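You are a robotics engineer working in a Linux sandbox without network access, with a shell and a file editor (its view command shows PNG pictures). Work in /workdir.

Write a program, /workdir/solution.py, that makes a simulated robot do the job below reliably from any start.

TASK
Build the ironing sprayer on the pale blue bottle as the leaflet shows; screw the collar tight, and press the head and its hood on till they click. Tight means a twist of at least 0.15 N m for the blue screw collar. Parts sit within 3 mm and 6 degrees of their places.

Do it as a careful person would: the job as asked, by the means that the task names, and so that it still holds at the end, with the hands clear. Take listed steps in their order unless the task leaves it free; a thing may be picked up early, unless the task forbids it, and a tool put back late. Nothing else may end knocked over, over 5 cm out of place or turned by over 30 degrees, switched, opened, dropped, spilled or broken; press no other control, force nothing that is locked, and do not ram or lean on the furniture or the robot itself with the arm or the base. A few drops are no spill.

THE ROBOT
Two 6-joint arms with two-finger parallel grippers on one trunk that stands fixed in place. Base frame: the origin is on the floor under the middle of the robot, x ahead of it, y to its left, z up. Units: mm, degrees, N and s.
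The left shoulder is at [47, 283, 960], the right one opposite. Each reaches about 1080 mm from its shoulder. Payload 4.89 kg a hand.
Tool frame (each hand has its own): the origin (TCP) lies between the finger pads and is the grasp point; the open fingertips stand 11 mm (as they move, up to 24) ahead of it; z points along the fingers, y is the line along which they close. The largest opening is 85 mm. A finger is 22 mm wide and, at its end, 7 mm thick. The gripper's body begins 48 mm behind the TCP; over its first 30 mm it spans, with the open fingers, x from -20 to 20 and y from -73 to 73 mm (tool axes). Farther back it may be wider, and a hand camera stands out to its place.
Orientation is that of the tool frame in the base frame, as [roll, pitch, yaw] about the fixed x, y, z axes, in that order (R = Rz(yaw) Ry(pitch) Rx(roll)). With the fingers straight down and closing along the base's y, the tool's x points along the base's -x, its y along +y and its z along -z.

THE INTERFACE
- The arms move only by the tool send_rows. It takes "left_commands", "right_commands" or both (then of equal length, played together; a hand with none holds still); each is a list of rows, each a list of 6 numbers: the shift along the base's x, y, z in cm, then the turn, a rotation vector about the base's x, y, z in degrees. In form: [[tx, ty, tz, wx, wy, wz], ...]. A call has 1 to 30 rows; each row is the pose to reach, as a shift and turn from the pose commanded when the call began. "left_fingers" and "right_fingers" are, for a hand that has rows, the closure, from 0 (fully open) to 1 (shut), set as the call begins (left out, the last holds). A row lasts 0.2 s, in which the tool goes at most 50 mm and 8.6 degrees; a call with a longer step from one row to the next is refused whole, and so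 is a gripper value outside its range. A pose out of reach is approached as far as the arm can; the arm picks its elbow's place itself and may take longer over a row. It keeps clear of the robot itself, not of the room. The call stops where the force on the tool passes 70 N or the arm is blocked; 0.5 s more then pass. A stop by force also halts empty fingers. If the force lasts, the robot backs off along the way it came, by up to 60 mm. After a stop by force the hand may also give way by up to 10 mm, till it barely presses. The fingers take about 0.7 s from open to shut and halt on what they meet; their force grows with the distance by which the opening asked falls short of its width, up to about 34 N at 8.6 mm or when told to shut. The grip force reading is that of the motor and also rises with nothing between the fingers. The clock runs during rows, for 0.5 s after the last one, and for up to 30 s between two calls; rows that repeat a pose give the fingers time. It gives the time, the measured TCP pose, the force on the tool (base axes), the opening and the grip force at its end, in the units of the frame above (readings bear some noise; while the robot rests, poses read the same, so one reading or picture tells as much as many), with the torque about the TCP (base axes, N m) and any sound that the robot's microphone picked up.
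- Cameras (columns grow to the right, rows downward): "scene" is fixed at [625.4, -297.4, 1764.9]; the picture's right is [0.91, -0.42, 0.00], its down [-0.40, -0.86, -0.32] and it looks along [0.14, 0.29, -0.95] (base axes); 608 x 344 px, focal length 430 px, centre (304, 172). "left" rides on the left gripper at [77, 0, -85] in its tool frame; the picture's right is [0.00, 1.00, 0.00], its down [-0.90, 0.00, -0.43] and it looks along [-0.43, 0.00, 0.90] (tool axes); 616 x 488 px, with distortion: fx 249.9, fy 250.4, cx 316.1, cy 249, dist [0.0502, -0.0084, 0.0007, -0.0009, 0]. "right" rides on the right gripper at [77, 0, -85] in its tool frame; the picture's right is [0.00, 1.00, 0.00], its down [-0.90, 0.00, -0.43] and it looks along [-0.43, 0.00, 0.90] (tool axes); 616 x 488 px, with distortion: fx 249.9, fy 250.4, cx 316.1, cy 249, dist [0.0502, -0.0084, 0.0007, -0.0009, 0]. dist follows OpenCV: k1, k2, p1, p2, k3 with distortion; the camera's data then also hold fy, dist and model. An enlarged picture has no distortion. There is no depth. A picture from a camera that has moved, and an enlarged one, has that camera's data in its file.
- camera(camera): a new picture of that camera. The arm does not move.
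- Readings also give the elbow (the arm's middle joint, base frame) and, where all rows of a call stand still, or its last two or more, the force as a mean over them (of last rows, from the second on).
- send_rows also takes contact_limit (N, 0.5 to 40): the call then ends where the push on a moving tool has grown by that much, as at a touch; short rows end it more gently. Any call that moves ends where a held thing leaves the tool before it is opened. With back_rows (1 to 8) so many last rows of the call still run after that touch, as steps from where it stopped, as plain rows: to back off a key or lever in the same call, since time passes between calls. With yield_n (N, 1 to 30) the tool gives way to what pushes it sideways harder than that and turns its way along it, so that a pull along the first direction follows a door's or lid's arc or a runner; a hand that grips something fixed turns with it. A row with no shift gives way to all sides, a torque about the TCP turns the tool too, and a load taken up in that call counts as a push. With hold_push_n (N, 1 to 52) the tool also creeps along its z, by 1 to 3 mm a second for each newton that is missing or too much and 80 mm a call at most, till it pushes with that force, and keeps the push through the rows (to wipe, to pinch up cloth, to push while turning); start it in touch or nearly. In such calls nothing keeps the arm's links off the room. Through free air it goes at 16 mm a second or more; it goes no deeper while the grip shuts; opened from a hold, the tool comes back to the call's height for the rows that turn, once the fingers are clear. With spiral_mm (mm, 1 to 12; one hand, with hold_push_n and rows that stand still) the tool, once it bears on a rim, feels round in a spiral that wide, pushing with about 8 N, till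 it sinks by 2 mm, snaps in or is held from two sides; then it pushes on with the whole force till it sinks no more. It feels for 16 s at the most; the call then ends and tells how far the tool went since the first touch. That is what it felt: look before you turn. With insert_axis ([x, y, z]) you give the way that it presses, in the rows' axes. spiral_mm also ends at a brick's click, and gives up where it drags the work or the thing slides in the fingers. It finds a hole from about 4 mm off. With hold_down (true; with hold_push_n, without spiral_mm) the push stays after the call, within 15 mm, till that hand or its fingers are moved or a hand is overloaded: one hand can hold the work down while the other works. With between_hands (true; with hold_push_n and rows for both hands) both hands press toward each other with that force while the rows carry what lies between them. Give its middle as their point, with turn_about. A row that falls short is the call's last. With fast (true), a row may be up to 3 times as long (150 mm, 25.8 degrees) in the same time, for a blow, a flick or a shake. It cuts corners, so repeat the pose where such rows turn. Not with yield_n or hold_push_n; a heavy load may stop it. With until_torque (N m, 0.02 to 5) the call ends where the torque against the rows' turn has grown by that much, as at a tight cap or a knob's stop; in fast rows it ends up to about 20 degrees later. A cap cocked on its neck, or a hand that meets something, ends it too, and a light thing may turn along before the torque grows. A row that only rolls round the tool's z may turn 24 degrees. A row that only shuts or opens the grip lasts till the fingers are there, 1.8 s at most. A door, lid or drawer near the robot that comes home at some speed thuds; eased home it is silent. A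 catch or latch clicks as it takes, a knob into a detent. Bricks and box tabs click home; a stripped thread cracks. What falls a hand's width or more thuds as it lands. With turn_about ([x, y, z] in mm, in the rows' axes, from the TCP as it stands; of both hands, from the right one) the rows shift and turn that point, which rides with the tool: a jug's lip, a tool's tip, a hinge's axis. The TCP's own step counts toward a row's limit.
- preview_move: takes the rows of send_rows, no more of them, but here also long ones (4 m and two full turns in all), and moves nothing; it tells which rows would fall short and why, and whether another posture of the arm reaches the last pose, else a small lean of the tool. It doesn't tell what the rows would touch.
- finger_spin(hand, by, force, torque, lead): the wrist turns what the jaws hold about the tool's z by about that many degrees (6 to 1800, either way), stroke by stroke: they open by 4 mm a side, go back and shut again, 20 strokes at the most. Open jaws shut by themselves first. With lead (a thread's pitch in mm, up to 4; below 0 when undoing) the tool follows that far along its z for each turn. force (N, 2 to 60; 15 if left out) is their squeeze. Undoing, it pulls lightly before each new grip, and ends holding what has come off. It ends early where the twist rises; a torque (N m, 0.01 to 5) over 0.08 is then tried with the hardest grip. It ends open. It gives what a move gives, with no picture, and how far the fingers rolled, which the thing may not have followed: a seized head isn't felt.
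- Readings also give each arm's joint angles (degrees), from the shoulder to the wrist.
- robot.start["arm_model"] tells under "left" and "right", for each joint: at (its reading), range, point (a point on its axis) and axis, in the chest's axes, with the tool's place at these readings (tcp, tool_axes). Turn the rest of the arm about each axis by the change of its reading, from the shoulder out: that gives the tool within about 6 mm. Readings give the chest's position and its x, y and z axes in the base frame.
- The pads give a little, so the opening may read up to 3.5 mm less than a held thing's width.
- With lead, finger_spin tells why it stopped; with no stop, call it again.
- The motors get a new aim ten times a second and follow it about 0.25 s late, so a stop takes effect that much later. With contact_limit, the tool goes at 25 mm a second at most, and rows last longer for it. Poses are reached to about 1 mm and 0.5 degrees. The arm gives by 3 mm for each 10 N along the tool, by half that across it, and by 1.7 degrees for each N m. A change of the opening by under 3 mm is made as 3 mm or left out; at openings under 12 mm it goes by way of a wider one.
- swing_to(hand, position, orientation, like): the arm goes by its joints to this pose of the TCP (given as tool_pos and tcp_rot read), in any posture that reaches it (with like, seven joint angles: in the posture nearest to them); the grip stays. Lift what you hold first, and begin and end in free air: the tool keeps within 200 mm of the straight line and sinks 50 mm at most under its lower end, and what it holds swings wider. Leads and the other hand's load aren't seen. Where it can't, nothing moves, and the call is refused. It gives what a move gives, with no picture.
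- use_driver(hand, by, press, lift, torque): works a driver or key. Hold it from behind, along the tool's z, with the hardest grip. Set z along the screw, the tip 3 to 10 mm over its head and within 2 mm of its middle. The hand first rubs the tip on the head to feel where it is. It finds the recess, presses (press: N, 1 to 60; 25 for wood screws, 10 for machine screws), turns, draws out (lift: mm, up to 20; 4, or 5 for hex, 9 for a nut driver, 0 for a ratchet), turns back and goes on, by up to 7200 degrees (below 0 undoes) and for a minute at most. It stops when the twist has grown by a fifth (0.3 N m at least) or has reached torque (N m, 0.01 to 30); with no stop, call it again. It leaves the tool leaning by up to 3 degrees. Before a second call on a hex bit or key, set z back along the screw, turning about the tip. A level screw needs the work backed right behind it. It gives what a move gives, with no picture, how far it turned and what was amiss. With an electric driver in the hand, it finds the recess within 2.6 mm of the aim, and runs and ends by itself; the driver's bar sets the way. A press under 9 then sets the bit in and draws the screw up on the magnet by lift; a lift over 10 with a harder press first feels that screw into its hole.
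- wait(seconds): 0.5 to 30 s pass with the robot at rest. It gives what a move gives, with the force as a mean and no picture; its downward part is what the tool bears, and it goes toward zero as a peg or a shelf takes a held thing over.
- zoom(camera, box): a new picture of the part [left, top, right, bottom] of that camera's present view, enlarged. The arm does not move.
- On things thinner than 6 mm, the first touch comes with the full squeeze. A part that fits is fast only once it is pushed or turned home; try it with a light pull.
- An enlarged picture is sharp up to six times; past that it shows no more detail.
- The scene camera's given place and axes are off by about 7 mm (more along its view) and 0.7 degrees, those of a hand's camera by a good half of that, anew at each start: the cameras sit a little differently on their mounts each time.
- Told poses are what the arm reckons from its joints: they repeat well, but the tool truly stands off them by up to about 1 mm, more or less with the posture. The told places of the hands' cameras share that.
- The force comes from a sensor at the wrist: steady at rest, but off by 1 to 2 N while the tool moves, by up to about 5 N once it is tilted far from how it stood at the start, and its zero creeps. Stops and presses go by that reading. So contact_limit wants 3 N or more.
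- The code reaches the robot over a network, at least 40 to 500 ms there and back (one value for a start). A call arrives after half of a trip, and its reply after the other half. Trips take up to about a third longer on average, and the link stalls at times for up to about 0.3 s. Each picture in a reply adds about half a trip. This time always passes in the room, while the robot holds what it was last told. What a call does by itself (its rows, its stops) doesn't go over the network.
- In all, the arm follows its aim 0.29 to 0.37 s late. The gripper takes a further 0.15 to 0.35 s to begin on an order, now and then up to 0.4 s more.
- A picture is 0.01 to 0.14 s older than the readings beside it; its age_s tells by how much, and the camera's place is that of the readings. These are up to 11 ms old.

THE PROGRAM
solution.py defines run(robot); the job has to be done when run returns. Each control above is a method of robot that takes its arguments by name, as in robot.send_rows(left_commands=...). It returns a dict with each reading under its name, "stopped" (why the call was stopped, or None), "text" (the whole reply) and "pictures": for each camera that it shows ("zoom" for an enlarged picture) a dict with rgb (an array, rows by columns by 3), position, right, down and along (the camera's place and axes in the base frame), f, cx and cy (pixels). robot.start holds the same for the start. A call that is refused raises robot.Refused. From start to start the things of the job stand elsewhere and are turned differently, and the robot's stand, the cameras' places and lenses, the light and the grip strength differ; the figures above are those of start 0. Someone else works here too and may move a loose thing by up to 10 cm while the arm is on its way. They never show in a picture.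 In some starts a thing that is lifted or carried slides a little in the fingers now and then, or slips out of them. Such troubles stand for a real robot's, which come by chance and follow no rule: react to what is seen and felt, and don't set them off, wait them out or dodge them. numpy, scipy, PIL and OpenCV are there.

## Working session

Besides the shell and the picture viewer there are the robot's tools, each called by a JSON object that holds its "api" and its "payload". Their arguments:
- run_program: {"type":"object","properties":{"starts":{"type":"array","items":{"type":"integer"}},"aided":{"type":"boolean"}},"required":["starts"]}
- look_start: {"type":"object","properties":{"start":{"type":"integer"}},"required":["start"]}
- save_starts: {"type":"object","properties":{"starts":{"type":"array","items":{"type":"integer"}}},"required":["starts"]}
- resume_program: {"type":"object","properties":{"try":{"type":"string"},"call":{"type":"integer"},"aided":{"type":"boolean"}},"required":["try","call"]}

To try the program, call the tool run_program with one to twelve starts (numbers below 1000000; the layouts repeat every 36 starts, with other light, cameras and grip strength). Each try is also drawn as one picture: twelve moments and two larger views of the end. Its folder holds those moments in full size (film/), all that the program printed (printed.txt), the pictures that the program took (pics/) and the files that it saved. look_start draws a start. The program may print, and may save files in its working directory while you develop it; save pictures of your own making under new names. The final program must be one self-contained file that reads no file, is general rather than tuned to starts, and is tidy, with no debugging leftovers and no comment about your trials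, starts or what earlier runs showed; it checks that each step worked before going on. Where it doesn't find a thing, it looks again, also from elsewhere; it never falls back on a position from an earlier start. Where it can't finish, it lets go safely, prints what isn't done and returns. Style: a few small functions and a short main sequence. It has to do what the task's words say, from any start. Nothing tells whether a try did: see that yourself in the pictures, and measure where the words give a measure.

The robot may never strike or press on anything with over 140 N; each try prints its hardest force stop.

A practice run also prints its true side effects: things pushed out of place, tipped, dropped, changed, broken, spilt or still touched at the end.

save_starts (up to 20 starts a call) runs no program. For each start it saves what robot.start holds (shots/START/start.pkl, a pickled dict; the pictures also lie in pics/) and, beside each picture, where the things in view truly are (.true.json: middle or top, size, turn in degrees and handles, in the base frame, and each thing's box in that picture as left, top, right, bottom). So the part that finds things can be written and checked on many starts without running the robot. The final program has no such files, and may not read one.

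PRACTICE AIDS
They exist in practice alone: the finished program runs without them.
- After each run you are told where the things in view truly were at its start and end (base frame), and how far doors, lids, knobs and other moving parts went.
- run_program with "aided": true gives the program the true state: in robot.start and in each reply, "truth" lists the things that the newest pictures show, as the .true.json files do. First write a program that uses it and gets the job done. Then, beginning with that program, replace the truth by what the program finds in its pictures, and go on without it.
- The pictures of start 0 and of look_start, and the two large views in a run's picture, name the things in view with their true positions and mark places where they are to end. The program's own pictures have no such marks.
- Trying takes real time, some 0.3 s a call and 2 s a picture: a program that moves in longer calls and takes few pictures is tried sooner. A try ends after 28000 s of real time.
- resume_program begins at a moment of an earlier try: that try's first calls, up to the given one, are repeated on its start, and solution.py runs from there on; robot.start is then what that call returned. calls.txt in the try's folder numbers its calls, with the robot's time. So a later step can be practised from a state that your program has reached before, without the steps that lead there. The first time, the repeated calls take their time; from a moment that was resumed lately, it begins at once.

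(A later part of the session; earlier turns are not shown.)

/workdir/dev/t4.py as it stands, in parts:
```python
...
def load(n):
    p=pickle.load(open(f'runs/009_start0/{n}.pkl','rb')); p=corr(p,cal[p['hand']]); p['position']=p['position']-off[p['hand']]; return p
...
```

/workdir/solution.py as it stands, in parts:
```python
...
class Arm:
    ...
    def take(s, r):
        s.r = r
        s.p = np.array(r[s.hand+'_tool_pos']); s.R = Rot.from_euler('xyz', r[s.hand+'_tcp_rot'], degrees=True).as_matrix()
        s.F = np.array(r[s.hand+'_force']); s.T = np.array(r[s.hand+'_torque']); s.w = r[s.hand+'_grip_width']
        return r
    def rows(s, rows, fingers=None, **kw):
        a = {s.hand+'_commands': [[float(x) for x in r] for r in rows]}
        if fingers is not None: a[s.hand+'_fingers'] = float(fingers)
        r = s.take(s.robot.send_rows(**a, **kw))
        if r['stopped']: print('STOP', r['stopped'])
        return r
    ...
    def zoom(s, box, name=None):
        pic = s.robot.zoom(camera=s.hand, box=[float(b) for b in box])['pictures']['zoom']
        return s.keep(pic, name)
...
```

```bash
cd /workdir; cat > dev/core.py <<'E'
"""Build the ironing sprayer. Lengths are in mm, angles in degrees, poses are 4 x 4 matrices."""
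import cv2
import numpy as np
from scipy.ndimage import map_coordinates
from scipy.optimize import least_squares
from scipy.spatial.transform import Rotation


class Trouble(Exception):
    """A step did not come out as it should."""


# ---------------------------------------------------------------- poses

def pose(position=(0, 0, 0), rotation=None):
    result = np.eye(4)
    result[:3, 3] = position
    if rotation is not None:
        result[:3, :3] = rotation
    return result


def turn(vector):
    return Rotation.from_rotvec(vector, degrees=True).as_matrix()


def turn_vector(rotation):
    return Rotation.from_matrix(rotation).as_rotvec(degrees=True)


def spin(yaw):
    return turn([0, 0, yaw])


def attitude(yaw, lean=0.0):
    """Fingers down; a positive lean swings the camera up over the fingertips."""
    return spin(yaw) @ turn([0, lean, 0]) @ np.diag([-1.0, 1.0, -1.0])


def apply(frame, points):
    return np.asarray(points, float) @ frame[:3, :3].T + frame[:3, 3]


def shifted(frame, shift):
    return pose(frame[:3, 3] + shift, frame[:3, :3])


def raised(frame, height):
    return shifted(frame, [0, 0, height])


def nudged(frame, change):
    """The frame shifted by change[:3] and turned about its origin by change[3:]."""
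    return pose(frame[:3, 3] + change[:3], turn(change[3:]) @ frame[:3, :3])


def wrap(angle):
    return (angle + 180) % 360 - 180


def heading(vector):
    return np.degrees(np.arctan2(vector[1], vector[0]))


def tilt(frame):
    return np.degrees(np.arccos(np.clip(frame[2, 2], -1, 1)))


inv = np.linalg.inv
norm = np.linalg.norm


# ---------------------------------------------------------------- shapes

def line(start, end, spacing=0.8):
    start, end = np.array(start, float), np.array(end, float)
    count = int(np.clip(norm(end - start) / spacing, 2, 40))
    points = start + np.outer((np.arange(count) + 0.5) / count, end - start)
    return np.c_[points, np.tile((end - start) / norm(end - start), (count, 1))]


def ring(radius, height):
    a = np.linspace(0, 2 * np.pi, int(30 + 4 * radius), endpoint=False)
    return np.c_[radius * np.cos(a), radius * np.sin(a), height + 0 * a, -np.sin(a), np.cos(a), 0 * a]


class Lathe:
    """A round body: rows of (height, inner radius, outer radius), and its edges worth fitting."""

    def __init__(self, rows, rings, walls=()):
        self.rows, self.walls = np.array(rows, float), walls
        self.rings = [ring(*each) for each in rings]

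    def edges(self, eye):
        sides = []
        for radius, low, high in self.walls:
            if norm(eye[:2]) > max(3 * radius, 0.3 * abs(eye[2])):
                for sign in (1, -1):
                    x, y, _ = spin(heading(eye) + sign * np.degrees(np.arccos(radius / norm(eye[:2]))))[:, 0] * radius
                    sides.append(line([x, y, low], [x, y, high]))
        return np.vstack(self.rings + sides)

    def holds(self, points):
        radius, z = norm(points[..., :2], axis=-1), points[..., 2]
        heights, inner, outer = self.rows.T
        return ((z > heights[0]) & (z < heights[-1] - 0.1)
                & (radius > np.interp(z, heights, inner) + 0.1) & (radius < np.interp(z, heights, outer) - 0.1))


class Ball:
    def __init__(self, radius):
        self.radius = radius

    def edges(self, eye):
        facing = Rotation.align_vectors([eye - [0, 0, self.radius]], [[0, 0, 1]])[0].as_matrix()
        outline = ring(self.radius, 0)
        return np.c_[outline[:, :3] @ facing.T + [0, 0, self.radius], outline[:, 3:] @ facing.T]

    def holds(self, points):
        return norm(points - [0, 0, self.radius], axis=-1) < self.radius - 0.2


class Loft:
    """An angular body along x: rows of (x, bottom, top, half width); `ribs` are the rows that show as edges."""

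    def __init__(self, rows, ribs=(0, -1)):
        self.rows = np.array(rows, float)
        corners = np.array([[[x, half, low], [x, half, high], [x, -half, high], [x, -half, low]]
                            for x, low, high, half in self.rows])
        pairs = [(corners[k, i], corners[k, i - 1]) for k in ribs for i in range(4)]
        pairs += [(a, b) for here, there in zip(corners, corners[1:]) for a, b in zip(here, there)]
        self.lines = np.vstack([line(a, b) for a, b in pairs if norm(a - b) > 2.5])

    def edges(self, eye):
        return self.lines

    def holds(self, points):
        x, y, z = np.moveaxis(points, -1, 0)
        low, high, half = (np.interp(x, self.rows[:, 0], column) for column in self.rows.T[1:])
        return ((x > self.rows[0, 0] + 0.1) & (x < self.rows[-1, 0] - 0.1)
                & (z > low + 0.1) & (z < high - 0.1) & (abs(y) < half - 0.1))


class Group:
    """Shapes fixed to each other, each with its pose in the group."""

    def __init__(self, *members):
        self.members = [member if isinstance(member, tuple) else (member, pose()) for member in members]

    def edges(self, eye):
        found = [(shape.edges(apply(inv(place), eye)), place) for shape, place in self.members]
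        return np.vstack([np.c_[apply(place, e[:, :3]), e[:, 3:] @ place[:3, :3].T] for e, place in found])

    def holds(self, points):
        return np.any([shape.holds(apply(inv(place), points)) for shape, place in self.members], axis=0)


def block(x0, x1, half, z0, z1):
    return Loft([(x0, z0, z1, half), (x1, z0, z1, half)])


NECK = Lathe([(-22, 11.5, 13.85), (0, 11.5, 13.85)], [(11.5, 0), (13.85, 0)])
SEAL = Lathe([(0, 9.3, 11.2), (6, 9.3, 11.2), (6.1, 9.3, 13.9), (8, 9.3, 13.9), (8.5, 9.8, 13.9), (9, 10.3, 13.4)],
             [(13.9, 8.5), (13.9, 6.3), (10.3, 9), (11.2, 0)], [(11.2, 0, 6)])
BARREL = Lathe([(0, 3.4, 8.5), (3, 7, 9), (49, 7, 9), (49.1, 7, 13.9), (50.8, 7, 13.9), (51.5, 7.7, 13.9), (52, 8.2, 13.4)],
               [(13.9, 51.5), (13.9, 49.4), (8.2, 52), (7, 50.8), (8.5, 0)], [(9, 4, 48)])
TUBE = Lathe([(0, -1, 2.9), (72.4, -1, 2.9), (73.2, -1, 6.55), (78, 3, 6.55), (79.4, 4, 6.55), (80, 4.5, 6)],
             [(6.55, 79.4), (6.55, 73.3), (4.5, 80), (3.05, 78)], [(2.9, 3, 72), (6.55, 73.5, 79)])
BALL = Ball(4.3)
SPRING = Lathe([(0, 5.3, 6.3), (24, 5.3, 6.3)], [(6.3, 23.3), (5.3, 0.7), (6.3, 0.5)], [(6.3, 0, 24)])
PISTON = Lathe([(0, -1, 5.5), (2, -1, 6.7), (9, -1, 6.7), (9.1, -1, 3.6), (43, -1, 3.6), (46, -1, 2.3)],
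               [(6.7, 8.8), (6.7, 2), (2.3, 46), (3.6, 43)], [(3.6, 9, 43), (6.7, 2, 9)])
BUSH = Lathe([(0, 3.9, 6.6), (5, 3.9, 6.6), (5.1, 3.9, 13.9), (7.5, 3.9, 13.9), (8, 4.1, 13.4)],
             [(13.9, 7.5), (13.9, 5.2), (4, 7.9)], [(6.6, 1, 5)])
COLLAR = Lathe([(0, 15, 17.9), (18.5, 15, 17.9), (18.6, 4.9, 17.5), (21, 4.9, 17.5), (21.5, 4.9, 17)],
               [(17.5, 21), (4.9, 21.5), (17.8, 0)], [(17.9, 0, 18)])
NOSE = Loft([(15.5, 14.5, 21.5, 3.5), (38.7, 14.5, 21.5, 3.5), (40.5, 15.6, 20.4, 2.4)], ribs=[-1])
HEAD = Group(block(-20.3, 15.3, 8.8, 10.2, 26.3), NOSE, Lathe([(0, -1, 8.6), (10, -1, 8.6)], [(8.6, 0)], [(8.6, 0, 9)]))
BLADE = Loft([(8, -4.8, 5, 7), (17.5, -3.4, 3.6, 7), (28.5, -1, 4.6, 6.8), (38.5, 3.2, 8.2, 6.6), (46.3, 9.7, 13.4, 6.4)], ribs=[-1])
TRIGGER = Group(block(-5, 5, 8, -8, 8), (BLADE, pose(rotation=turn([0, 90, 0]))))
NOZZLE = Loft([(0, -8, 8, 8), (16.5, -8, 8, 8), (18.8, -8, 8, 7.9)])
HOOD = Loft([(-19.5, 6, 16, 10), (-16, 0, 20.8, 12), (0, 0, 22.5, 12.5), (19.5, 0, 20.3, 12)])


# ---------------------------------------------------------------- seeing

CAMERA = pose([76.7, 0, -84.8], np.array([[0, 1, 0], [-0.9039, 0, -0.4278], [-0.4278, 0, 0.9039]]).T)


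def fingertip(width):
    """How far the fingertips stand ahead of the TCP at this opening."""
    return np.sqrt(57.5 ** 2 - (width / 2 - 5.5) ** 2) - 33


def finger_shape(width):
    """The fingers and their links, as far as they hide things from a camera (tool frame)."""
    tip = fingertip(width)
    boxes = [(11.3, -0.3, 7.5, tip - 38, tip + 0.3), (8, 7, 14, tip - 38, tip - 3), (20, -3, 30, tip - 90, tip - 33)]
    return Group(*[(block(-x, x, (far - near) / 2, low, high), pose([0, side * (width + near + far) / 2, 0]))
                   for x, near, far, low, high in boxes for side in (1, -1)])


class View:
    """An enlarged (so undistorted) picture with the pose of its camera."""

    def __init__(self, picture, tool, camera, screens):
        self.rgb, self.tool, self.camera, self.screens = picture["rgb"], tool, camera, screens
        self.focal, self.centre = picture["f"], np.array([picture["cx"], picture["cy"]]) - 0.5
        self.image = cv2.GaussianBlur(np.log(self.rgb + np.float32(20)), (0, 0), 1.3)
        self.slope = np.stack(np.gradient(self.image, axis=(1, 0)), axis=-1)
        self.grain = max(float(np.median(norm(self.slope[::4, ::4, :, 0], axis=-1))), 0.002)

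    @property
    def eye(self):
        return self.camera[:3, 3]

    def project(self, points):
        seen = apply(inv(self.camera), points)
        return self.centre + self.focal * seen[..., :2] / seen[..., 2:]

    def point(self, pixel, height):
        """Where the ray through a pixel meets the level plane at this height."""
        pixel = (np.asarray(pixel, float) - self.centre) / self.focal
        ray = np.concatenate([pixel, np.ones_like(pixel[..., :1])], axis=-1) @ self.camera[:3, :3].T
        return self.eye + ray * (height - self.eye[2]) / ray[..., 2:]

    def scale(self, point):
        return self.focal / apply(inv(self.camera), point)[2]

    def outline(self, shape, place, screens=()):
        """The shape's unhidden edge points (its own frame), their pixels and their normals in the picture."""
        edges = shape.edges(apply(inv(place), self.eye))
        points = apply(place, edges[:, :3])
        toward = (self.eye - points) / norm(self.eye - points, axis=1, keepdims=True)
        rays = points[:, None] + toward[:, None] * np.geomspace(0.5, 90, 45)[:, None]
        keep = np.ones(len(points), bool)
        for body, where in [(shape, place), *self.screens, *screens]:
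            keep &= ~body.holds(apply(inv(where), rays)).any(axis=1)
        pixels = self.project(points)
        along = self.project(points + 0.01 * edges[:, 3:] @ place[:3, :3].T) - pixels
        keep &= norm(along, axis=1) > 0.002 * self.scale(place[:3, 3])
        normals = along[:, ::-1] * [1, -1] / (norm(along, axis=1, keepdims=True) + 1e-12)
        return edges[keep, :3], pixels[keep], normals[keep]

    def best_shift(self, pixels, normals, reach):
        """The shift of an outline, within reach (pixels), that lays it best on the picture's edges."""
        best, size = np.zeros(2), np.array(self.rgb.shape[1::-1])
        pick = slice(None, None, max(1, len(pixels) // 150))
        pixels, normals = pixels[pick], normals[pick]
        for span, step in ((reach, 2.0), (2, 1.0)):
            steps = np.arange(-span, span + 0.1, step)
            shifts = best + np.stack(np.meshgrid(steps, steps), axis=-1).reshape(-1, 2)
            spots = np.clip(np.rint(pixels + shifts[:, None]).astype(int), 0, size - 1)
            across = norm(np.einsum("spck,pk->spc", self.slope[spots[..., 1], spots[..., 0]], normals), axis=-1)
            scores = (across / (across + 8 * self.grain)).mean(axis=1)
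            best = shifts[scores.argmax()]
        return best, scores.max()

    def nearest_edges(self, pixels, normals, span):
        """For each outline point: the offset of the clearest edge near it, and how much to trust that edge."""
        steps = np.arange(-np.ceil(span) - 1, np.ceil(span) + 1.1, 0.5)
        spots = pixels[:, None] + steps[:, None] * normals[:, None]
        colours = np.stack([map_coordinates(self.image[..., c], [spots[..., 1], spots[..., 0]], order=1, mode="nearest")
                            for c in range(3)], axis=-1)
        slope, steps = norm(colours[:, 2:] - colours[:, :-2], axis=-1), steps[1:-1]
        before, peak, after = slope[:, :-2], slope[:, 1:-1], slope[:, 2:]
        merit = (peak >= before) * (peak >= after) * peak * np.exp(-0.5 * (steps[1:-1] / span) ** 2)
        at = np.arange(len(pixels)), merit.argmax(axis=1)
        fine = 0.25 * (before - after)[at] / ((before - 2 * peak + after)[at] - 1e-9)
        trust = np.clip((peak[at] / self.grain - 2) / 4, 0, 1) * (merit[at] > 0)
        return steps[1:-1][at[1]] + np.clip(fine, -0.5, 0.5), trust


def matches(shape, place, view, span, screens=()):
    """Edge points of the shape with the picture's edges that they belong to; span is in mm."""
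    points, pixels, normals = view.outline(shape, place, screens)
    offsets, trust = view.nearest_edges(pixels, normals, max(2.0, span * view.scale(place[:3, 3])))
    return points, pixels + offsets[:, None] * normals, normals, trust


def misfit(place, view, match):
    points, found, normals, trust = match
    return ((view.project(apply(place, points)) - found) * normals).sum(axis=1) * trust


def fit(shape, views, place, give, reach=0.0, screens=()):
    """Fit a shape to pictures. give: the doubt in x, y, z and the three turns. Returns the pose and a 0-1 score."""
    give = np.array(give, float)
    free = give > 0
    if reach:
        view, middle = views[0], apply(place, shape.edges(apply(inv(place), views[0].eye))[:, :3].mean(axis=0))
        _, pixels, normals = view.outline(shape, place, screens)
        if len(pixels) < 12:
            return place, 0.0
        shift, _ = view.best_shift(pixels, normals, reach * view.scale(middle))
        moves = np.array([view.project(middle + axis * doubt * 0.01) - view.project(middle) for axis, doubt in zip(np.eye(3), give)]).T
        place = shifted(place, give[:3] * 0.01 * (np.linalg.pinv(moves) @ shift))
    change = np.zeros(6)

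    def moved(values):
        change[free] = values * give[free]
        return nudged(place, change)

    values = np.zeros(free.sum())
    for span in (0.9, 0.5, 0.3, 0.2):
        now = moved(values)
        found = [matches(shape, now, view, span, screens) for view in views]

        def residuals(v):
            errors = np.concatenate([misfit(moved(v), view, match) for view, match in zip(views, found)])
            return np.r_[errors / (1 + (errors / (5 * span)) ** 2) ** 0.4, 2 * v]

        values = least_squares(residuals, values, method="lm", max_nfev=60).x
    place = moved(values)
    good = [match[3] * (abs(misfit(place, view, match)) < max(1.2, 0.2 * view.scale(place[:3, 3])))
            for view, match in zip(views, found)]
    return place, min(float(each.sum() / max(len(each), 20)) for each in good)


# ---------------------------------------------------------------- the arms

class Hand:
    """One arm with its gripper and camera."""

    def __init__(self, robot, side):
        self.robot, self.side = robot, side
        self.sign = 1 if side == "left" else -1
        self.base = np.array(robot.start["chest position"]) + [60, 420 * self.sign, 0]
        self.mount = CAMERA
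        self.other = None
        self.read(robot.start)
        self.aim = self.tool

    def read(self, reply):
        rotation = Rotation.from_euler("xyz", reply[self.side + "_tcp_rot"], degrees=True).as_matrix()
        self.tool = pose(reply[self.side + "_tool_pos"], rotation)
        self.force = np.array(reply[self.side + "_force"])
        self.torque = np.array(reply[self.side + "_torque"])
        self.width = reply[self.side + "_grip_width"]
        self.reply = reply
        return reply

    def posture(self, tool):
        """The arm's heading, its stretch from shoulder to wrist, and the last joint's angle for a tool pose."""
        wrist = apply(tool, [0, 0, -242]) - self.base
        bearing = heading(wrist) + self.sign * np.degrees(np.arcsin(min(1, 134 / norm(wrist[:2]))))
        across = spin(bearing)[:, 1]
        link = np.cross(tool[:3, 2], across)
        link /= norm(link)
        wrist = wrist - 100 * link
        last = np.degrees(np.arctan2(np.cross(tool[:3, 0], -link) @ tool[:3, 2], -link @ tool[:3, 0]))
        return bearing, norm(wrist - across * (wrist @ across)), last

    def reaches(self, tool):
        bearing, stretch, last = self.posture(tool)
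        return stretch < 803 and abs(last) < 169 and self.sign * bearing < 14

    def yaw(self, tool):
        """The tool's yaw, counted on from the arm's heading so that it follows the last joint."""
        bearing = self.posture(tool)[0]
        return bearing + wrap(heading(tool[:3, 1]) - 90 - bearing)

    def between(self, start, end, step):
        """Poses from start to end; the turn about the vertical goes the way the last joint allows."""
        yaws = self.yaw(start), self.yaw(end)
        leans = [spin(-yaw) @ tool[:3, :3] for yaw, tool in zip(yaws, (start, end))]
        swing, shift = turn_vector(leans[1] @ leans[0].T), end[:3, 3] - start[:3, 3]
        count = int(max(norm(shift) / step, np.hypot(yaws[1] - yaws[0], norm(swing)) / 7.5)) + 1
        return [pose(start[:3, 3] + shift * k, spin(yaws[0] + (yaws[1] - yaws[0]) * k) @ turn(swing * k) @ leans[0])
                for k in np.arange(1, count + 1) / count]

    def play(self, poses, **options):
        """Run through the poses; returns why the robot stopped early, or None."""
        for first in range(0, len(poses), 22):
            batch = poses[first:first + 22]
            rows = [[*(p[:3, 3] - self.aim[:3, 3]) / 10, *turn_vector(p[:3, :3] @ self.aim[:3, :3].T)] for p in batch]
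            reply = self.read(self.robot.send_rows(**{self.side + "_commands": np.round(rows, 4).tolist()}, **options))
            self.aim = self.tool if reply["stopped"] else batch[-1]
            if reply["stopped"]:
                return reply["stopped"]
        return None

    def move(self, *goals, step=40.0, **options):
        poses = [self.aim]
        for goal in goals:
            poses += self.between(poses[-1], goal, step)
        return self.play(poses[1:] + poses[-1:], **options)

    def settle(self, goal, within=0.3):
        """Go to a pose close by and correct what the joints leave over."""
        self.move(goal, step=15)
        for _ in range(3):
            error = goal[:3, 3] - self.tool[:3, 3]
            if norm(error) < within:
                break
            self.play([shifted(self.aim, error * (0.7 if norm(error) < 1 else 1))] * 2)

    def open_to(self, width):
        self.play([self.aim] * 2, **{self.side + "_fingers": float(np.clip(1 - width / 85.5, 0, 1))})

    def look(self, point, size):
        """A picture that shows at least `size` mm around the point."""
        seen = apply(inv(self.tool @ self.mount), point)
        u, v = np.array([316, 249]) + 250 * seen[:2] / seen[2]
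        half = np.clip(250 * size / seen[2], 41, 244) * np.array([616 / 488, 1])
        u, v = np.clip([u, v], half, [616, 488] - half)
        box = np.round([u - half[0], v - half[1], u + half[0], v + half[1]]).tolist()
        picture = self.robot.zoom(camera=self.side, box=box)["pictures"]["zoom"]
        axes = np.array([picture["right"], picture["down"], picture["along"]]).T
        tool = pose(self.tool[:3, 3], Rotation.from_matrix(axes @ CAMERA[:3, :3].T).as_matrix())
        screens = [(finger_shape(hand.width), hand.tool) for hand in (self, self.other)]
        return View(picture, tool, tool @ self.mount, screens)

    def vantage(self, point, yaw, lean, distance, above=0.0):
        """The tool pose from which the camera sees the point `above` degrees off its axis, away from the fingers."""
        rotation = attitude(yaw, lean)
        ray = apply(self.mount, distance * turn([above, 0, 0])[:, 2])
        return pose(np.asarray(point) - rotation @ ray, rotation)


def calibrate(hand, rim):
    """Find how the hand's camera sits on its mount from several views of the bottle's rim. Returns the rim's pose."""
    views, found = [], []
    toward = heading(rim[:3, 3] - hand.base)
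    for yaw, lean, distance, above in ((-60, -30, 190, 5), (0, -45, 170, 10), (45, -30, 280, 5), (120, 30, 260, 15),
                                       (155, 35, 170, -10), (155, 42, 280, -10)):
        hand.move(hand.vantage(rim[:3, 3], toward + hand.sign * yaw, lean, distance, above))
        view = hand.look(rim[:3, 3], 28)
        seen, score = fit(NECK, [view], rim, [5, 5, 5, 0, 0, 0], reach=12)
        if score > 0.4:
            views.append(view)
            found.append(matches(NECK, seen, view, 0.2))
    if len(views) < 5:
        raise Trouble("the bottle's neck is not seen clearly")

    def residuals(values):
        errors = []
        for view, match in zip(views, found):
            view.camera = view.tool @ CAMERA @ nudged(pose(), values[:6])
            errors.append(misfit(shifted(rim, values[6:]), view, match))
        return np.r_[np.concatenate(errors), values[:3] / 4, values[3:6] / 0.4]

    values = least_squares(residuals, np.zeros(9), loss="soft_l1", f_scale=0.7).x
    hand.mount = CAMERA @ nudged(pose(), values[:6])
    return shifted(rim, values[6:])
E
cat > dev/debug.py <<'E'

# ======== DEV ========
import pickle, os, time, inspect
from PIL import Image
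np.set_printoptions(precision=2, suppress=True, linewidth=170)
_fit=fit; _n=[0]; CALLS=[0]
def shape_name(s): return next((k for k,v in globals().items() if v is s and k.isupper()),'grp')
def overlay(shape,view,place,screens=()):
    im=np.ascontiguousarray((255*(view.rgb/255.)**.8).astype('u1'))
    _,px,_=view.outline(shape,place,screens)
    for p in px: cv2.circle(im,(int(round(p[0]*8)),int(round(p[1]*8))),8,(255,0,255),-1,cv2.LINE_AA,3)
    return im
def fit(shape,views,place,give,reach=0.0,screens=()):
    out,score=_fit(shape,views,place,give,reach,screens)
    _n[0]+=1; name=f'fit{_n[0]:03d}_{shape_name(shape)}'
    if SAVE:
        for k,v in enumerate(views):
            im=overlay(shape,v,out,screens); cv2.putText(im,f'{name} {score:.2f}',(5,20),0,.7,(255,255,0),2)
            Image.fromarray(im).save(f'{name}_{k}.jpg',quality=90)
    print(f'  {name} by {inspect.stack()[1].function}: {out[:3,3]} d={out[:3,3]-place[:3,3]} up={np.degrees(out[:2,2])} yaw={heading(out[:3,0]):.1f} score {score:.2f}')
    return out,score
SAVE=True
class Spy:
    def __init__(s,robot): s._r=robot; s.start=robot.start; s.Refused=robot.Refused
    def __getattr__(s,k):
        f=getattr(s._r,k)
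        def g(**kw):
            CALLS[0]+=1; r=f(**kw)
            extra=[l for l in r['text'].split('\n') if not l.startswith(('t:','left_','right_','chest','left joints','right joints')) and k not in('zoom','camera')]
            if extra: print(f'  [{CALLS[0]} {k} t={r.get("t")}]',' | '.join(extra)[:400])
            return r
        return g
def snap(hand,point,size,name):
    v=hand.look(point,size); Image.fromarray(v.rgb).save(name+'.jpg',quality=90); return v
E
cat > dev/exp.py <<'E'
def run(robot):
    robot=Spy(robot)
    print(os.getcwd(), os.path.exists('/workdir/lay.py'))
    T={t['name'].split()[-1]:np.array(t['centre']) for t in robot.start['truth']['things']} if isinstance(robot.start['truth'],dict) else {t['name'].split()[-1]:np.array(t['centre']) for t in robot.start['truth']}
    B=T['bush']+[120,110,0]; B[2]=762
    L,R=Hand(robot,'left'),Hand(robot,'right'); L.other,R.other=R,L
    rim=pose(B+[0,0,124.5]); rims={}
    for h in (R,L):
        home=pose([520,300*h.sign,1080],attitude(0))
        h.move(home)
        rims[h.side]=calibrate(h,rim); print(h.side,rims[h.side][:3,3],(inv(CAMERA)@h.mount)[:3,3],turn_vector((inv(CAMERA)@h.mount)[:3,:3]))
        print(h.posture(h.tool),h.reply[h.side+'_joint angles'])
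        h.move(pose([520,300*h.sign,1080],attitude(150*h.sign,20)))
    pickle.dump((T,B,rims,L.mount,R.mount),open('state.pkl','wb')); print('calls',CALLS)
E
cat dev/core.py dev/debug.py dev/exp.py > solution.py; python3 -c "import solution"
```

```text
(no output)
```

{"api": "run_program", "payload": {"starts": [5], "aided": true}}

```text
start 5: the program ran to its end; ended at 47 s after 28 calls; force stops 0; side effects: none; picture: runs/011_start5/film.png
truly, at the start (base frame, mm): black neck seal middle [665.0, 110.0, 774.0], turned -90.0 degrees; white pump barrel middle [606.0, 134.0, 788.0], turned 65.0 degrees; long dip tube middle [665.0, 240.0, 802.0], turned -90.0 degrees; steel valve ball middle [770.0, 120.0, 782.0], turned -90.0 degrees; steel return spring middle [713.0, -14.0, 774.0], turned 129.0 degrees; green pump piston middle [701.0, 133.0, 785.0], turned -85.0 degrees; yellow guide bush middle [665.0, -110.0, 774.0], turned -90.0 degrees; blue trigger middle [775.0, -119.0, 806.0], turned -90.0 degrees; red spray nozzle middle [775.0, -205.0, 784.0], turned -90.0 degrees; blue screw collar middle [644.0, -177.0, 773.0], turned -105.0 degrees; white spray head middle [665.0, -259.0, 789.0], turned -90.0 degrees; blue head hood middle [792.0, -311.0, 773.0], turned 38.0 degrees; pale blue sprayer bottle middle [785.0, 0.0, 824.0], turned -90.0 degrees
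truly, at the end (base frame, mm): black neck seal middle [665.0, 110.0, 774.0], turned -90.0 degrees; white pump barrel middle [606.0, 134.0, 788.0], turned 65.0 degrees; long dip tube middle [665.0, 240.0, 802.0], turned -90.0 degrees; steel valve ball middle [770.0, 120.0, 782.0], turned -90.0 degrees; steel return spring middle [713.0, -14.0, 774.0], turned 129.0 degrees; green pump piston middle [701.0, 133.0, 785.0], turned -85.0 degrees; yellow guide bush middle [665.0, -110.0, 774.0], turned -90.0 degrees; blue trigger middle [775.0, -119.0, 806.0], turned -90.0 degrees; red spray nozzle middle [775.0, -205.0, 784.0], turned -90.0 degrees; blue screw collar middle [644.0, -177.0, 773.0], turned -105.0 degrees; white spray head middle [665.0, -259.0, 789.0], turned -90.0 degrees; blue head hood middle [792.0, -311.0, 773.0], turned 38.0 degrees
/workdir/runs/011_start5 True
  fit001_NECK by calibrate: [782.84   2.14 885.09] d=[-2.16  2.14 -1.41] up=[0. 0.] yaw=0.0 score 0.96
  fit002_NECK by calibrate: [786.77   3.46 886.22] d=[ 1.77  3.46 -0.28] up=[0. 0.] yaw=0.0 score 1.00
  fit003_NECK by calibrate: [788.83   1.66 885.4 ] d=[ 3.83  1.66 -1.1 ] up=[0. 0.] yaw=0.0 score 0.98
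  fit004_NECK by calibrate: [788.15   0.1  883.83] d=[ 3.15  0.1  -2.67] up=[0. 0.] yaw=0.0 score 0.94
  fit005_NECK by calibrate: [787.57  -0.91 884.8 ] d=[ 2.57 -0.91 -1.7 ] up=[0. 0.] yaw=0.0 score 0.95
  fit006_NECK by calibrate: [787.98  -0.7  884.07] d=[ 2.98 -0.7  -2.43] up=[0. 0.] yaw=0.0 score 0.91
right [785.27  -0.43 887.59] [-1.88  0.48 -3.81] [ 0.05 -0.16 -0.33]
(np.float64(11.407207946852512), np.float64(608.7128143985886), np.float64(-144.84912107820028)) [11.4, 29.4, 0.0, 83.7, 146.2, 62.5, 144.8]
  fit007_NECK by calibrate: [785.34  -0.12 887.36] d=[ 0.34 -0.12  0.86] up=[0. 0.] yaw=0.0 score 0.99
  fit008_NECK by calibrate: [785.27   0.43 887.69] d=[0.27 0.43 1.19] up=[0. 0.] yaw=0.0 score 0.99
  fit009_NECK by calibrate: [785.64   1.42 886.81] d=[0.64 1.42 0.31] up=[0. 0.] yaw=0.0 score 0.99
  fit010_NECK by calibrate: [784.29   0.7  886.86] d=[-0.71  0.7   0.36] up=[0. 0.] yaw=0.0 score 0.94
  fit011_NECK by calibrate: [784.28   0.72 887.36] d=[-0.72  0.72  0.86] up=[0. 0.] yaw=0.0 score 0.93
  fit012_NECK by calibrate: [784.04   0.2  887.45] d=[-0.96  0.2   0.95] up=[0. 0.] yaw=0.0 score 0.82
left [784.93   0.4  887.11] [ 0.54 -1.08  0.04] [-0.15 -0.28  0.06]
(np.float64(-11.466864282035372), np.float64(608.5577609515266), np.float64(144.89312674269044)) [11.5, 29.4, 0.0, 83.8, 146.2, 62.6, 144.9]
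calls [28]
```

```bash
cd /workdir; cat runs/011_start5/printed.txt
```

```text
/workdir/runs/011_start5 True
  fit001_NECK by calibrate: [782.84   2.14 885.09] d=[-2.16  2.14 -1.41] up=[0. 0.] yaw=0.0 score 0.96
  fit002_NECK by calibrate: [786.77   3.46 886.22] d=[ 1.77  3.46 -0.28] up=[0. 0.] yaw=0.0 score 1.00
  fit003_NECK by calibrate: [788.83   1.66 885.4 ] d=[ 3.83  1.66 -1.1 ] up=[0. 0.] yaw=0.0 score 0.98
  fit004_NECK by calibrate: [788.15   0.1  883.83] d=[ 3.15  0.1  -2.67] up=[0. 0.] yaw=0.0 score 0.94
  fit005_NECK by calibrate: [787.57  -0.91 884.8 ] d=[ 2.57 -0.91 -1.7 ] up=[0. 0.] yaw=0.0 score 0.95
  fit006_NECK by calibrate: [787.98  -0.7  884.07] d=[ 2.98 -0.7  -2.43] up=[0. 0.] yaw=0.0 score 0.91
right [785.27  -0.43 887.59] [-1.88  0.48 -3.81] [ 0.05 -0.16 -0.33]
(np.float64(11.407207946852512), np.float64(608.7128143985886), np.float64(-144.84912107820028)) [11.4, 29.4, 0.0, 83.7, 146.2, 62.5, 144.8]
  fit007_NECK by calibrate: [785.34  -0.12 887.36] d=[ 0.34 -0.12  0.86] up=[0. 0.] yaw=0.0 score 0.99
  fit008_NECK by calibrate: [785.27   0.43 887.69] d=[0.27 0.43 1.19] up=[0. 0.] yaw=0.0 score 0.99
  fit009_NECK by calibrate: [785.64   1.42 886.81] d=[0.64 1.42 0.31] up=[0. 0.] yaw=0.0 score 0.99
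  fit010_NECK by calibrate: [784.29   0.7  886.86] d=[-0.71  0.7   0.36] up=[0. 0.] yaw=0.0 score 0.94
  fit011_NECK by calibrate: [784.28   0.72 887.36] d=[-0.72  0.72  0.86] up=[0. 0.] yaw=0.0 score 0.93
  fit012_NECK by calibrate: [784.04   0.2  887.45] d=[-0.96  0.2   0.95] up=[0. 0.] yaw=0.0 score 0.82
left [784.93   0.4  887.11] [ 0.54 -1.08  0.04] [-0.15 -0.28  0.06]
(np.float64(-11.466864282035372), np.float64(608.5577609515266), np.float64(144.89312674269044)) [11.5, 29.4, 0.0, 83.8, 146.2, 62.6, 144.9]
calls [28]
```

```bash
cd /workdir; python3 - <<'E'
s=open('dev/core.py').read()
s=s.replace('''        return bearing, norm(wrist - across * (wrist @ across)), last

    def reaches(self, tool):
        bearing, stretch, last = self.posture(tool)
        return stretch < 803 and abs(last) < 169 and self.sign * bearing < 14
''','''        return bearing, wrist - across * (wrist @ across), last

    def reaches(self, tool):
        _, wrist, last = self.posture(tool)
        return norm(wrist) < STRETCH and abs(last) < 169 and self.sign * (self.base + wrist)[1] < self.elbow_room

    def within_reach(self, tool):
        """The pose, drawn toward the shoulder if it lies too far out."""
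        wrist = self.posture(tool)[1]
        return shifted(tool, -wrist * [1, 1, 0] * max(0, norm(wrist) - STRETCH - 4) * norm(wrist) / norm(wrist[:2]) ** 2)
''')
s=s.replace("The arm's heading, its stretch from shoulder to wrist, and","The arm's heading, the way from its shoulder to its wrist, and")
s=s.replace('''        return [pose(start[:3, 3] + shift * k, spin(yaws[0] + (yaws[1] - yaws[0]) * k) @ turn(swing * k) @ leans[0])
                for k in np.arange(1, count + 1) / count]
''','''        poses = [pose(start[:3, 3] + shift * k, spin(yaws[0] + (yaws[1] - yaws[0]) * k) @ turn(swing * k) @ leans[0])
                 for k in np.arange(1, count) / count]
        return [self.within_reach(each) for each in poses] + [end]
''')
s=s.replace('''class Hand:''','''STRETCH = 803


class Hand:''').replace("self.other = None","self.other = None\n        self.elbow_room = 500")
s+='''

# ---------------------------------------------------------------- room for the gripper

def gripper_points(width):
    """Points all over the gripper, its camera and its wrist (tool frame)."""
    tip, half = fingertip(width), width / 2
    boxes = [(-11, 11, half, half + 7.5, tip - 38, tip), (-8, 8, half + 7, half + 14, tip - 38, tip - 5),
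             (-19, 19, half, half + 30, tip - 50, tip - 34), (-20, 20, 0, half / 2 + 48, -50, tip - 50),
             (-20, 20, 0, half / 4 + 62, -95, -50), (-38, 38, 0, 38, -200, -95), (-50, 50, 0, 50, -290, -200),
             (38, 98, 0, 15, -125, -81), (-60, -28, 0, 24, -125, -78)]
    points = []
    for box in boxes:
        spacing = 5 if box[4] > -40 else 10
        axes = [np.linspace(low, high, int((high - low) / spacing) + 2) for low, high in zip(box[::2], box[1::2])]
        points.append(np.stack(np.meshgrid(*axes), axis=-1).reshape(-1, 3))
    points = np.vstack(points)
    return np.vstack([points, points * [1, -1, 1]])


def clearance(points, obstacles):
    """The least distance from the points to upright obstacles: rows of (x, y, half side, corner radius, top)."""
    obstacles = np.array(obstacles, float)
    points = points[points[:, 2] < obstacles[:, 4].max() + 25]
    if not len(points):
        return 25.0
    outside = np.maximum(abs(points[:, None, :2] - obstacles[:, :2]) - obstacles[:, 2:3], 0)
    sideways, above = norm(outside, axis=-1) - obstacles[:, 3], points[:, 2:] - obstacles[:, 4]
    return float(np.where((sideways > 0) & (above > 0), np.hypot(sideways, above), np.maximum(sideways, above)).min())
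'''
open('dev/core.py','w').write(s)
E
cat > dev/exp.py <<'E'
FIXTURES=[(0,0,39,0,28),(0,0,17,12,85),(0,0,0,29,102),(0,0,0,19,150),(-120,110,0,11,14),(-120,175,0,15,23),(-120,240,0,8.5,40),(-15,120,0,4,15),(-15,185,0,4,11),(-15,250,0,11,6),(-120,-110,0,6,13),(-120,-269,0,8,24),(-10,-137.5,9,0,76),(-10,-205,9,0,14)]
# shape, foot, radius, height, grip width, low, ahead, sink
P={'seal':(SEAL,8,14,9,27.8,2.5,1.8),'barrel':(BARREL,0,14,52,27.8,45.5,1.8),'tube':(TUBE,0,7,80,13.1,69,2.6),'ball':(BALL,15.7,5,8.6,8.6,0,1.5),
   'spring':(SPRING,0,7,24,12.6,13,3),'piston':(PISTON,0,7,46,7.2,31,4),'bush':(BUSH,8,14,8,27.8,1.5,1.8),
   'collar':(COLLAR,0,18,21.5),'head':(HEAD,14,32,27),'hood':(HOOD,0,23,23),'trigger':(TRIGGER,17,10,55),'nozzle':(NOZZLE,14,12,16)}
def grip_pose(at,yaw,width,low,ahead,lean=35):
    R=attitude(yaw,lean)
    return pose(at+[0,0,low]+ahead*spin(yaw)[:,0]-R@[-11,0,fingertip(width)],R)
def home(h): return pose([500,310*h.sign,1080],attitude(-50*h.sign,-20))
def travel(h,goal,z):
    h.move(raised(h.aim,max(0,z-h.aim[2,3])),raised(goal,max(0,z-goal[2,3])),goal)
def setup(robot,f='/workdir/runs/011_start5/state.pkl'):
    global T,B,rims,L,R
    L,R=Hand(robot,'left'),Hand(robot,'right'); L.other,R.other=R,L
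    T,B,rims,L.mount,R.mount=pickle.load(open(f,'rb'))
def obstacles(skip):
    o=[(B[0]+x,B[1]+y,h,r,762+t) for x,y,h,r,t in FIXTURES]
    o=[q for q in o if norm(np.array(q[:2])-T[skip][:2])>12]
    return o+[(*T[n][:2],0,P[n][2],762+P[n][1]+P[n][3]) for n in T if n in P and n!=skip]
def watch(o,rim,size=40,up=0):
    o.move(o.vantage(rim[:3,3]+[0,0,20],-70*o.sign,-35,280))
def do(name,mouth,h,sq=3):
    print('=====',name,CALLS)
    shape,foot,_,height,w,low,ahead=P[name]; o=h.other
    dz=rims[h.side][2,3]-886.5
    at=np.array([*T[name][:2],762+foot+dz]); rim=rims[h.side]
    y0=heading(rim[:3,3]-h.base)+h.sign*(165+10)
    pts=np.vstack([gripper_points(w+12),gripper_points(w)]); best=[]
    for yaw in np.arange(-180,180,5.):
        g=grip_pose(at,yaw,w,low,ahead)
        if h.reaches(g): c=clearance(apply(g,pts),obstacles(name)); best.append((min(c,10)-.01*abs(h.yaw(g)-y0),yaw,c))
    _,yaw,c=max(best); print('yaw',yaw,'clear',c,'place yaw',y0,h.posture(grip_pose(rim[:3,3],y0,w,low,ahead))[2])
    g=grip_pose(at,yaw,w,low,ahead)
    h.open_to(w+20)
    travel(h,raised(g,35+height-low),990)
    v=h.look(at+[0,0,height],20)
    seen,s=fit(shape,[v],pose(at),[3,3,0,0,0,0],reach=5)
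    g=grip_pose(seen[:3,3],yaw,w,low,ahead)
    h.open_to(w+12)
    h.move(raised(g,15)); h.settle(g); print('at grip',h.tool[:3,3]-g[:3,3],h.force)
    h.open_to(w-sq); print('width',h.width,h.reply[h.side+'_grasp_force'],h.force)
    held=inv(h.tool)@seen
    h.move(raised(h.aim,45),step=15)
    over=grip_pose(rim[:3,3]+[0,0,mouth+10],y0,w,low,ahead)
    side=shifted(over,38*spin(y0)[:,0])
    travel(h,side,max(990,over[2,3]+40)); print('width',h.width)
    watch(o,rim)
    v=h.look(rim[:3,3]+[0,0,mouth],22)
    rim2,s=fit(NECK if name=='seal' else SEAL if name=='barrel' else BARREL,[v],raised(rim,{'seal':0,'barrel':-6}.get(name,-46)),[2,2,2,0,0,0],reach=3,screens=[(shape,h.tool@held)])
    if name=='bush':
        rim2,s=fit(PISTON,[v],raised(rim,mouth-46),[2,2,2,0,0,0],reach=3,screens=[(shape,h.tool@held),(BARREL,rim2)])
    v=h.look(apply(h.tool@held,[0,0,height]),16)
    now,s=fit(shape,[v],v.tool@held,[2,2,1,0,0,0],reach=3); held=inv(v.tool)@now
    goal=pose([*rim2[:2,3],rim[2,3]+mouth+4],(over@held)[:3,:3])@inv(held)
    h.move(raised(goal,6)); h.settle(goal)
    u=o.look(apply(h.tool@held,[0,0,height/2-8]),height/2+20)
    off=rims[o.side][:3,3]-rim[:3,3]
    u.camera=shifted(u.camera,-off)
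    fit(shape,[u],h.tool@held,[1,1,2,2,2,0],reach=3)
    F0=h.force
    top={'seal':0,'barrel':3}.get(name,6)
    end=raised(goal,(top+1-low)-(mouth+4))
    st=h.move(end,step=3,contact_limit=3.5); print('down',st,h.tool[:3,3]-end[:3,3],h.force-F0)
    snap(o,rim[:3,3]+[0,0,10],30,f'{name}_down')
    h.open_to(w+10)
    snap(o,rim[:3,3]+[0,0,10],30,f'{name}_open')
    h.move(raised(h.aim,50),step=20)
    snap(h,rim[:3,3]+[0,0,5],20,f'{name}_top')
    o.move(home(o)); del T[name]
def run(robot):
    robot=Spy(robot); setup(robot)
    R.move(home(R))
    for n,m in [('seal',0),('barrel',3),('tube',6),('ball',6),('spring',6),('piston',6)]:
        do(n,m,L)
    print(CALLS)
E
cat dev/core.py dev/debug.py dev/exp.py > solution.py; python3 -c "import solution"
```

```text
(no output)
```

{"api": "resume_program", "payload": {"try": "011_start5", "call": 28, "aided": true}}

```text
start 5: the program ran to its end; ended at 291 s after 170 calls; force stops 0; side effects: none; picture: runs/012_start5/film.png
truly, at the start (base frame, mm): black neck seal middle [665.0, 110.0, 774.0], turned -90.0 degrees; white pump barrel middle [606.0, 134.0, 788.0], turned 65.0 degrees; long dip tube middle [665.0, 240.0, 802.0], turned -90.0 degrees; steel valve ball middle [770.0, 120.0, 782.0], turned -90.0 degrees; steel return spring middle [713.0, -14.0, 774.0], turned 129.0 degrees; green pump piston middle [701.0, 133.0, 785.0], turned -85.0 degrees; yellow guide bush middle [665.0, -110.0, 774.0], turned -90.0 degrees; blue trigger middle [775.0, -119.0, 806.0], turned -90.0 degrees; red spray nozzle middle [775.0, -205.0, 784.0], turned -90.0 degrees; blue screw collar middle [644.0, -177.0, 773.0], turned -105.0 degrees; white spray head middle [665.0, -259.0,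 789.0], turned -90.0 degrees; blue head hood middle [792.0, -311.0, 773.0], turned 38.0 degrees; pale blue sprayer bottle middle [785.0, 0.0, 824.0], turned -90.0 degrees
truly, at the end (base frame, mm): black neck seal middle [785.0, 0.0, 885.0], turned 157.0 degrees; white pump barrel middle [784.0, 0.0, 867.0], turned 67.0 degrees; long dip tube middle [784.0, 0.0, 813.0], turned -84.0 degrees; steel valve ball middle [784.0, 0.0, 854.0], turned -92.0 degrees; steel return spring middle [785.0, 0.0, 865.0], turned 128.0 degrees; green pump piston middle [784.0, 0.0, 900.0], turned -86.0 degrees; yellow guide bush middle [665.0, -110.0, 774.0], turned -90.0 degrees; blue trigger middle [775.0, -119.0, 806.0], turned -90.0 degrees; red spray nozzle middle [775.0, -205.0, 784.0], turned -90.0 degrees; blue screw collar middle [644.0, -177.0, 773.0], turned -105.0 degrees; white spray head middle [665.0, -259.0, 789.0], turned -90.0 degrees; blue head hood middle [792.0, -311.0, 773.0], turned 38.0 degrees; pale blue sprayer bottle middle [785.0, 0.0, 824.0], turned -90.0 degrees; sprayer work board middle [740.0, 0.0, 794.0], turned -90.0 degrees; sprayer leaflet middle [1110.0, 0.0, 883.0], turned -90.0 degrees
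truly, parts that move: top left built-in cupboard drawer slides from 0 (shut) to 353 (open) mm: 0 at the start, 0 to 0 on the way, 0 at the end
re 0.92
  fit011_TUBE by do: [753.91  21.97 903.87] d=[ 0.5   0.08 -0.31] up=[ 0.16 -0.15] yaw=0.1 score 0.85
  fit012_TUBE by do: [784.81  -0.07 897.51] d=[-0.06  0.01  0.21] up=[-0.27  0.24] yaw=0.0 score 0.89
down None [0.48 0.41 0.01] [ 0.  -0.3  0. ]
===== ball [89]
yaw 145.0 clear 19.6282555833438 place yaw 144.94889904771756 165.77203727523417
  fit013_BALL by do: [770.64 119.88 778.31] d=[ 0.64 -0.12  0.  ] up=[0. 0.] yaw=0.0 score 0.60
at grip [ 0.12  0.27 -0.78] [-0.8 -1.2  0.7]
width 8.3 8.4 [-0.8 -0.7  0.6]
width 8.3
  fit014_BARREL by do: [785.35   0.38 840.68] d=[ 0.41 -0.01 -0.42] up=[0. 0.] yaw=0.0 score 0.90
  fit015_BALL by do: [754.25  22.71 903.57] d=[-0.2   0.49 -0.11] up=[ 0.21 -0.09] yaw=0.0 score 0.93
  fit016_BALL by do: [785.44   0.67 897.1 ] d=[0. 0. 0.] up=[-0. -0.] yaw=0.0 score 0.00
down None [ 0.33  0.21 -0.39] [ 0.  -0.1 -0.4]
===== spring [117]
yaw 145.0 clear 9.525390464119482 place yaw 144.94889904771756 165.7403509191106
  fit017_SPRING by do: [712.74 -13.49 762.61] d=[-0.26  0.51  0.  ] up=[0. 0.] yaw=0.0 score 0.82
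at grip [ 0.24 -0.02  0.02] [-0.3 -0.4  1.3]
width 12.8 11.9 [-0.2 -0.7  1. ]
width 12.8
  fit018_BARREL by do: [785.28   0.51 840.44] d=[ 0.35  0.11 -0.67] up=[0. 0.] yaw=0.0 score 0.89
  fit019_SPRING by do: [754.73  22.62 902.86] d=[ 1.03 -0.07  0.38] up=[ 0.22 -0.11] yaw=0.0 score 0.84
  fit020_SPRING by do: [783.66   0.12 896.17] d=[-0.61  0.29 -0.63] up=[-0.28  0.9 ] yaw=0.0 score 0.81
down None [ 0.3  -0.02 -0.28] [ 0.1  0.1 -0.1]
===== piston [142]
yaw 145.0 clear 22.890571520598375 place yaw 144.94889904771756 165.71951765942842
  fit021_PISTON by do: [700.98 133.31 762.61] d=[-0.02  0.31  0.  ] up=[0. 0.] yaw=0.0 score 0.72
at grip [-0.29  0.12 -0.06] [-0.2 -1.2  0.7]
width 7.1 25.6 [-0.4 -1.5  0.9]
width 7.1
  fit022_BARREL by do: [784.42   0.2  841.17] d=[-0.51 -0.2   0.06] up=[0. 0.] yaw=0.0 score 0.91
  fit023_PISTON by do: [754.66  22.05 903.57] d=[ 0.47 -0.06  0.1 ] up=[ 0.19 -0.1 ] yaw=0.0 score 0.69
  fit024_PISTON by do: [784.51   0.   896.82] d=[-0.14 -0.24  0.02] up=[-0.36  0.08] yaw=0.0 score 0.70
  [164 send_rows t=284.1] stopped in row 9 (left hand): the force on the tool changed by as much as was asked; the commanded pose now lies on the row's line, as far along as the tool got
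down stopped in row 9 (left hand): the force on the tool changed by as much as was asked; the commanded pose now lies on the row's line, as far along as the tool got [ 0.32  0.32 14.73] [-0.3  0.6  1.1]
[170]
```

```bash
cd /workdir; ls runs | tail -1; cat runs/012*/printed.txt
```

```text
012_start5
===== seal [2]
yaw -100.0 clear 5.706168227064444 place yaw 144.94889904771756 165.77301765815952
  fit001_SEAL by do: [664.7  109.94 770.61] d=[-0.3  -0.06  0.  ] up=[0. 0.] yaw=0.0 score 1.00
at grip [0.02 0.05 0.82] [-2.6 -0.6 -0.1]
width 27.2 7.4 [-2.2 -0.7 -0.1]
width 27.2
  fit002_NECK by do: [785.08  -0.28 887.09] d=[ 0.15 -0.67 -0.02] up=[0. 0.] yaw=0.0 score 0.88
  fit003_SEAL by do: [754.04  22.11 895.48] d=[-0.09 -0.11 -0.5 ] up=[ 0.26 -0.03] yaw=-115.1 score 0.90
  fit004_SEAL by do: [784.11  -0.2  890.93] d=[-0.62  0.27 -0.38] up=[0.65 1.  ] yaw=-115.2 score 0.89
down None [ 0.14  0.9  -0.28] [-0.3  0.1  0. ]
===== barrel [32]
yaw 145.0 clear 41.23441806999293 place yaw 144.94889904771756 165.77301765815952
  fit005_BARREL by do: [606.24 134.3  762.61] d=[0.24 0.3  0.  ] up=[0. 0.] yaw=0.0 score 0.96
at grip [ 0.47 -0.82 -0.08] [-0.3 -1.2  0.6]
width 27.2 8.9 [-0.3 -1.1  0.7]
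width 27.2
  fit006_SEAL by do: [785.18  -0.15 881.43] d=[ 0.25 -0.55  0.32] up=[0. 0.] yaw=0.0 score 0.99
  fit007_BARREL by do: [753.41  22.47 899.84] d=[ 0.06 -0.42 -0.35] up=[ 0.16 -0.15] yaw=0.1 score 0.89
  fit008_BARREL by do: [783.93  -0.38 895.96] d=[-0.67  0.14  1.21] up=[-0.61 -1.13] yaw=-0.0 score 0.92
down None [-0.25 -0.09 -0.13] [0.1 0.  0.5]
===== tube [60]
yaw 145.0 clear 59.82896838681897 place yaw 144.94889904771756 165.7488407342834
  fit009_TUBE by do: [664.87 240.25 762.61] d=[-0.13  0.25  0.  ] up=[0. 0.] yaw=0.0 score 0.95
at grip [ 0.59  0.07 -0.18] [-0.6 -0.6  0.5]
width 12.8 10.3 [-0.3 -0.6  0.5]
width 12.8
  fit010_BARREL by do: [785.35   0.04 840.97] d=[ 0.42 -0.35 -0.14] up=[0. 0.] yaw=0.0 score 0.92
  fit011_TUBE by do: [753.91  21.97 903.87] d=[ 0.5   0.08 -0.31] up=[ 0.16 -0.15] yaw=0.1 score 0.85
  fit012_TUBE by do: [784.81  -0.07 897.51] d=[-0.06  0.01  0.21] up=[-0.27  0.24] yaw=0.0 score 0.89
down None [0.48 0.41 0.01] [ 0.  -0.3  0. ]
===== ball [89]
yaw 145.0 clear 19.6282555833438 place yaw 144.94889904771756 165.77203727523417
  fit013_BALL by do: [770.64 119.88 778.31] d=[ 0.64 -0.12  0.  ] up=[0. 0.] yaw=0.0 score 0.60
at grip [ 0.12  0.27 -0.78] [-0.8 -1.2  0.7]
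width 8.3 8.4 [-0.8 -0.7  0.6]
width 8.3
  fit014_BARREL by do: [785.35   0.38 840.68] d=[ 0.41 -0.01 -0.42] up=[0. 0.] yaw=0.0 score 0.90
  fit015_BALL by do: [754.25  22.71 903.57] d=[-0.2   0.49 -0.11] up=[ 0.21 -0.09] yaw=0.0 score 0.93
  fit016_BALL by do: [785.44   0.67 897.1 ] d=[0. 0. 0.] up=[-0. -0.] yaw=0.0 score 0.00
down None [ 0.33  0.21 -0.39] [ 0.  -0.1 -0.4]
===== spring [117]
yaw 145.0 clear 9.525390464119482 place yaw 144.94889904771756 165.7403509191106
  fit017_SPRING by do: [712.74 -13.49 762.61] d=[-0.26  0.51  0.  ] up=[0. 0.] yaw=0.0 score 0.82
at grip [ 0.24 -0.02  0.02] [-0.3 -0.4  1.3]
width 12.8 11.9 [-0.2 -0.7  1. ]
width 12.8
  fit018_BARREL by do: [785.28   0.51 840.44] d=[ 0.35  0.11 -0.67] up=[0. 0.] yaw=0.0 score 0.89
  fit019_SPRING by do: [754.73  22.62 902.86] d=[ 1.03 -0.07  0.38] up=[ 0.22 -0.11] yaw=0.0 score 0.84
  fit020_SPRING by do: [783.66   0.12 896.17] d=[-0.61  0.29 -0.63] up=[-0.28  0.9 ] yaw=0.0 score 0.81
down None [ 0.3  -0.02 -0.28] [ 0.1  0.1 -0.1]
===== piston [142]
yaw 145.0 clear 22.890571520598375 place yaw 144.94889904771756 165.71951765942842
  fit021_PISTON by do: [700.98 133.31 762.61] d=[-0.02  0.31  0.  ] up=[0. 0.] yaw=0.0 score 0.72
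at grip [-0.29  0.12 -0.06] [-0.2 -1.2  0.7]
width 7.1 25.6 [-0.4 -1.5  0.9]
width 7.1
  fit022_BARREL by do: [784.42   0.2  841.17] d=[-0.51 -0.2   0.06] up=[0. 0.] yaw=0.0 score 0.91
  fit023_PISTON by do: [754.66  22.05 903.57] d=[ 0.47 -0.06  0.1 ] up=[ 0.19 -0.1 ] yaw=0.0 score 0.69
  fit024_PISTON by do: [784.51   0.   896.82] d=[-0.14 -0.24  0.02] up=[-0.36  0.08] yaw=0.0 score 0.70
  [164 send_rows t=284.1] stopped in row 9 (left hand): the force on the tool changed by as much as was asked; the commanded pose now lies on the row's line, as far along as the tool got
down stopped in row 9 (left hand): the force on the tool changed by as much as was asked; the commanded pose now lies on the row's line, as far along as the tool got [ 0.32  0.32 14.73] [-0.3  0.6  1.1]
[170]
```

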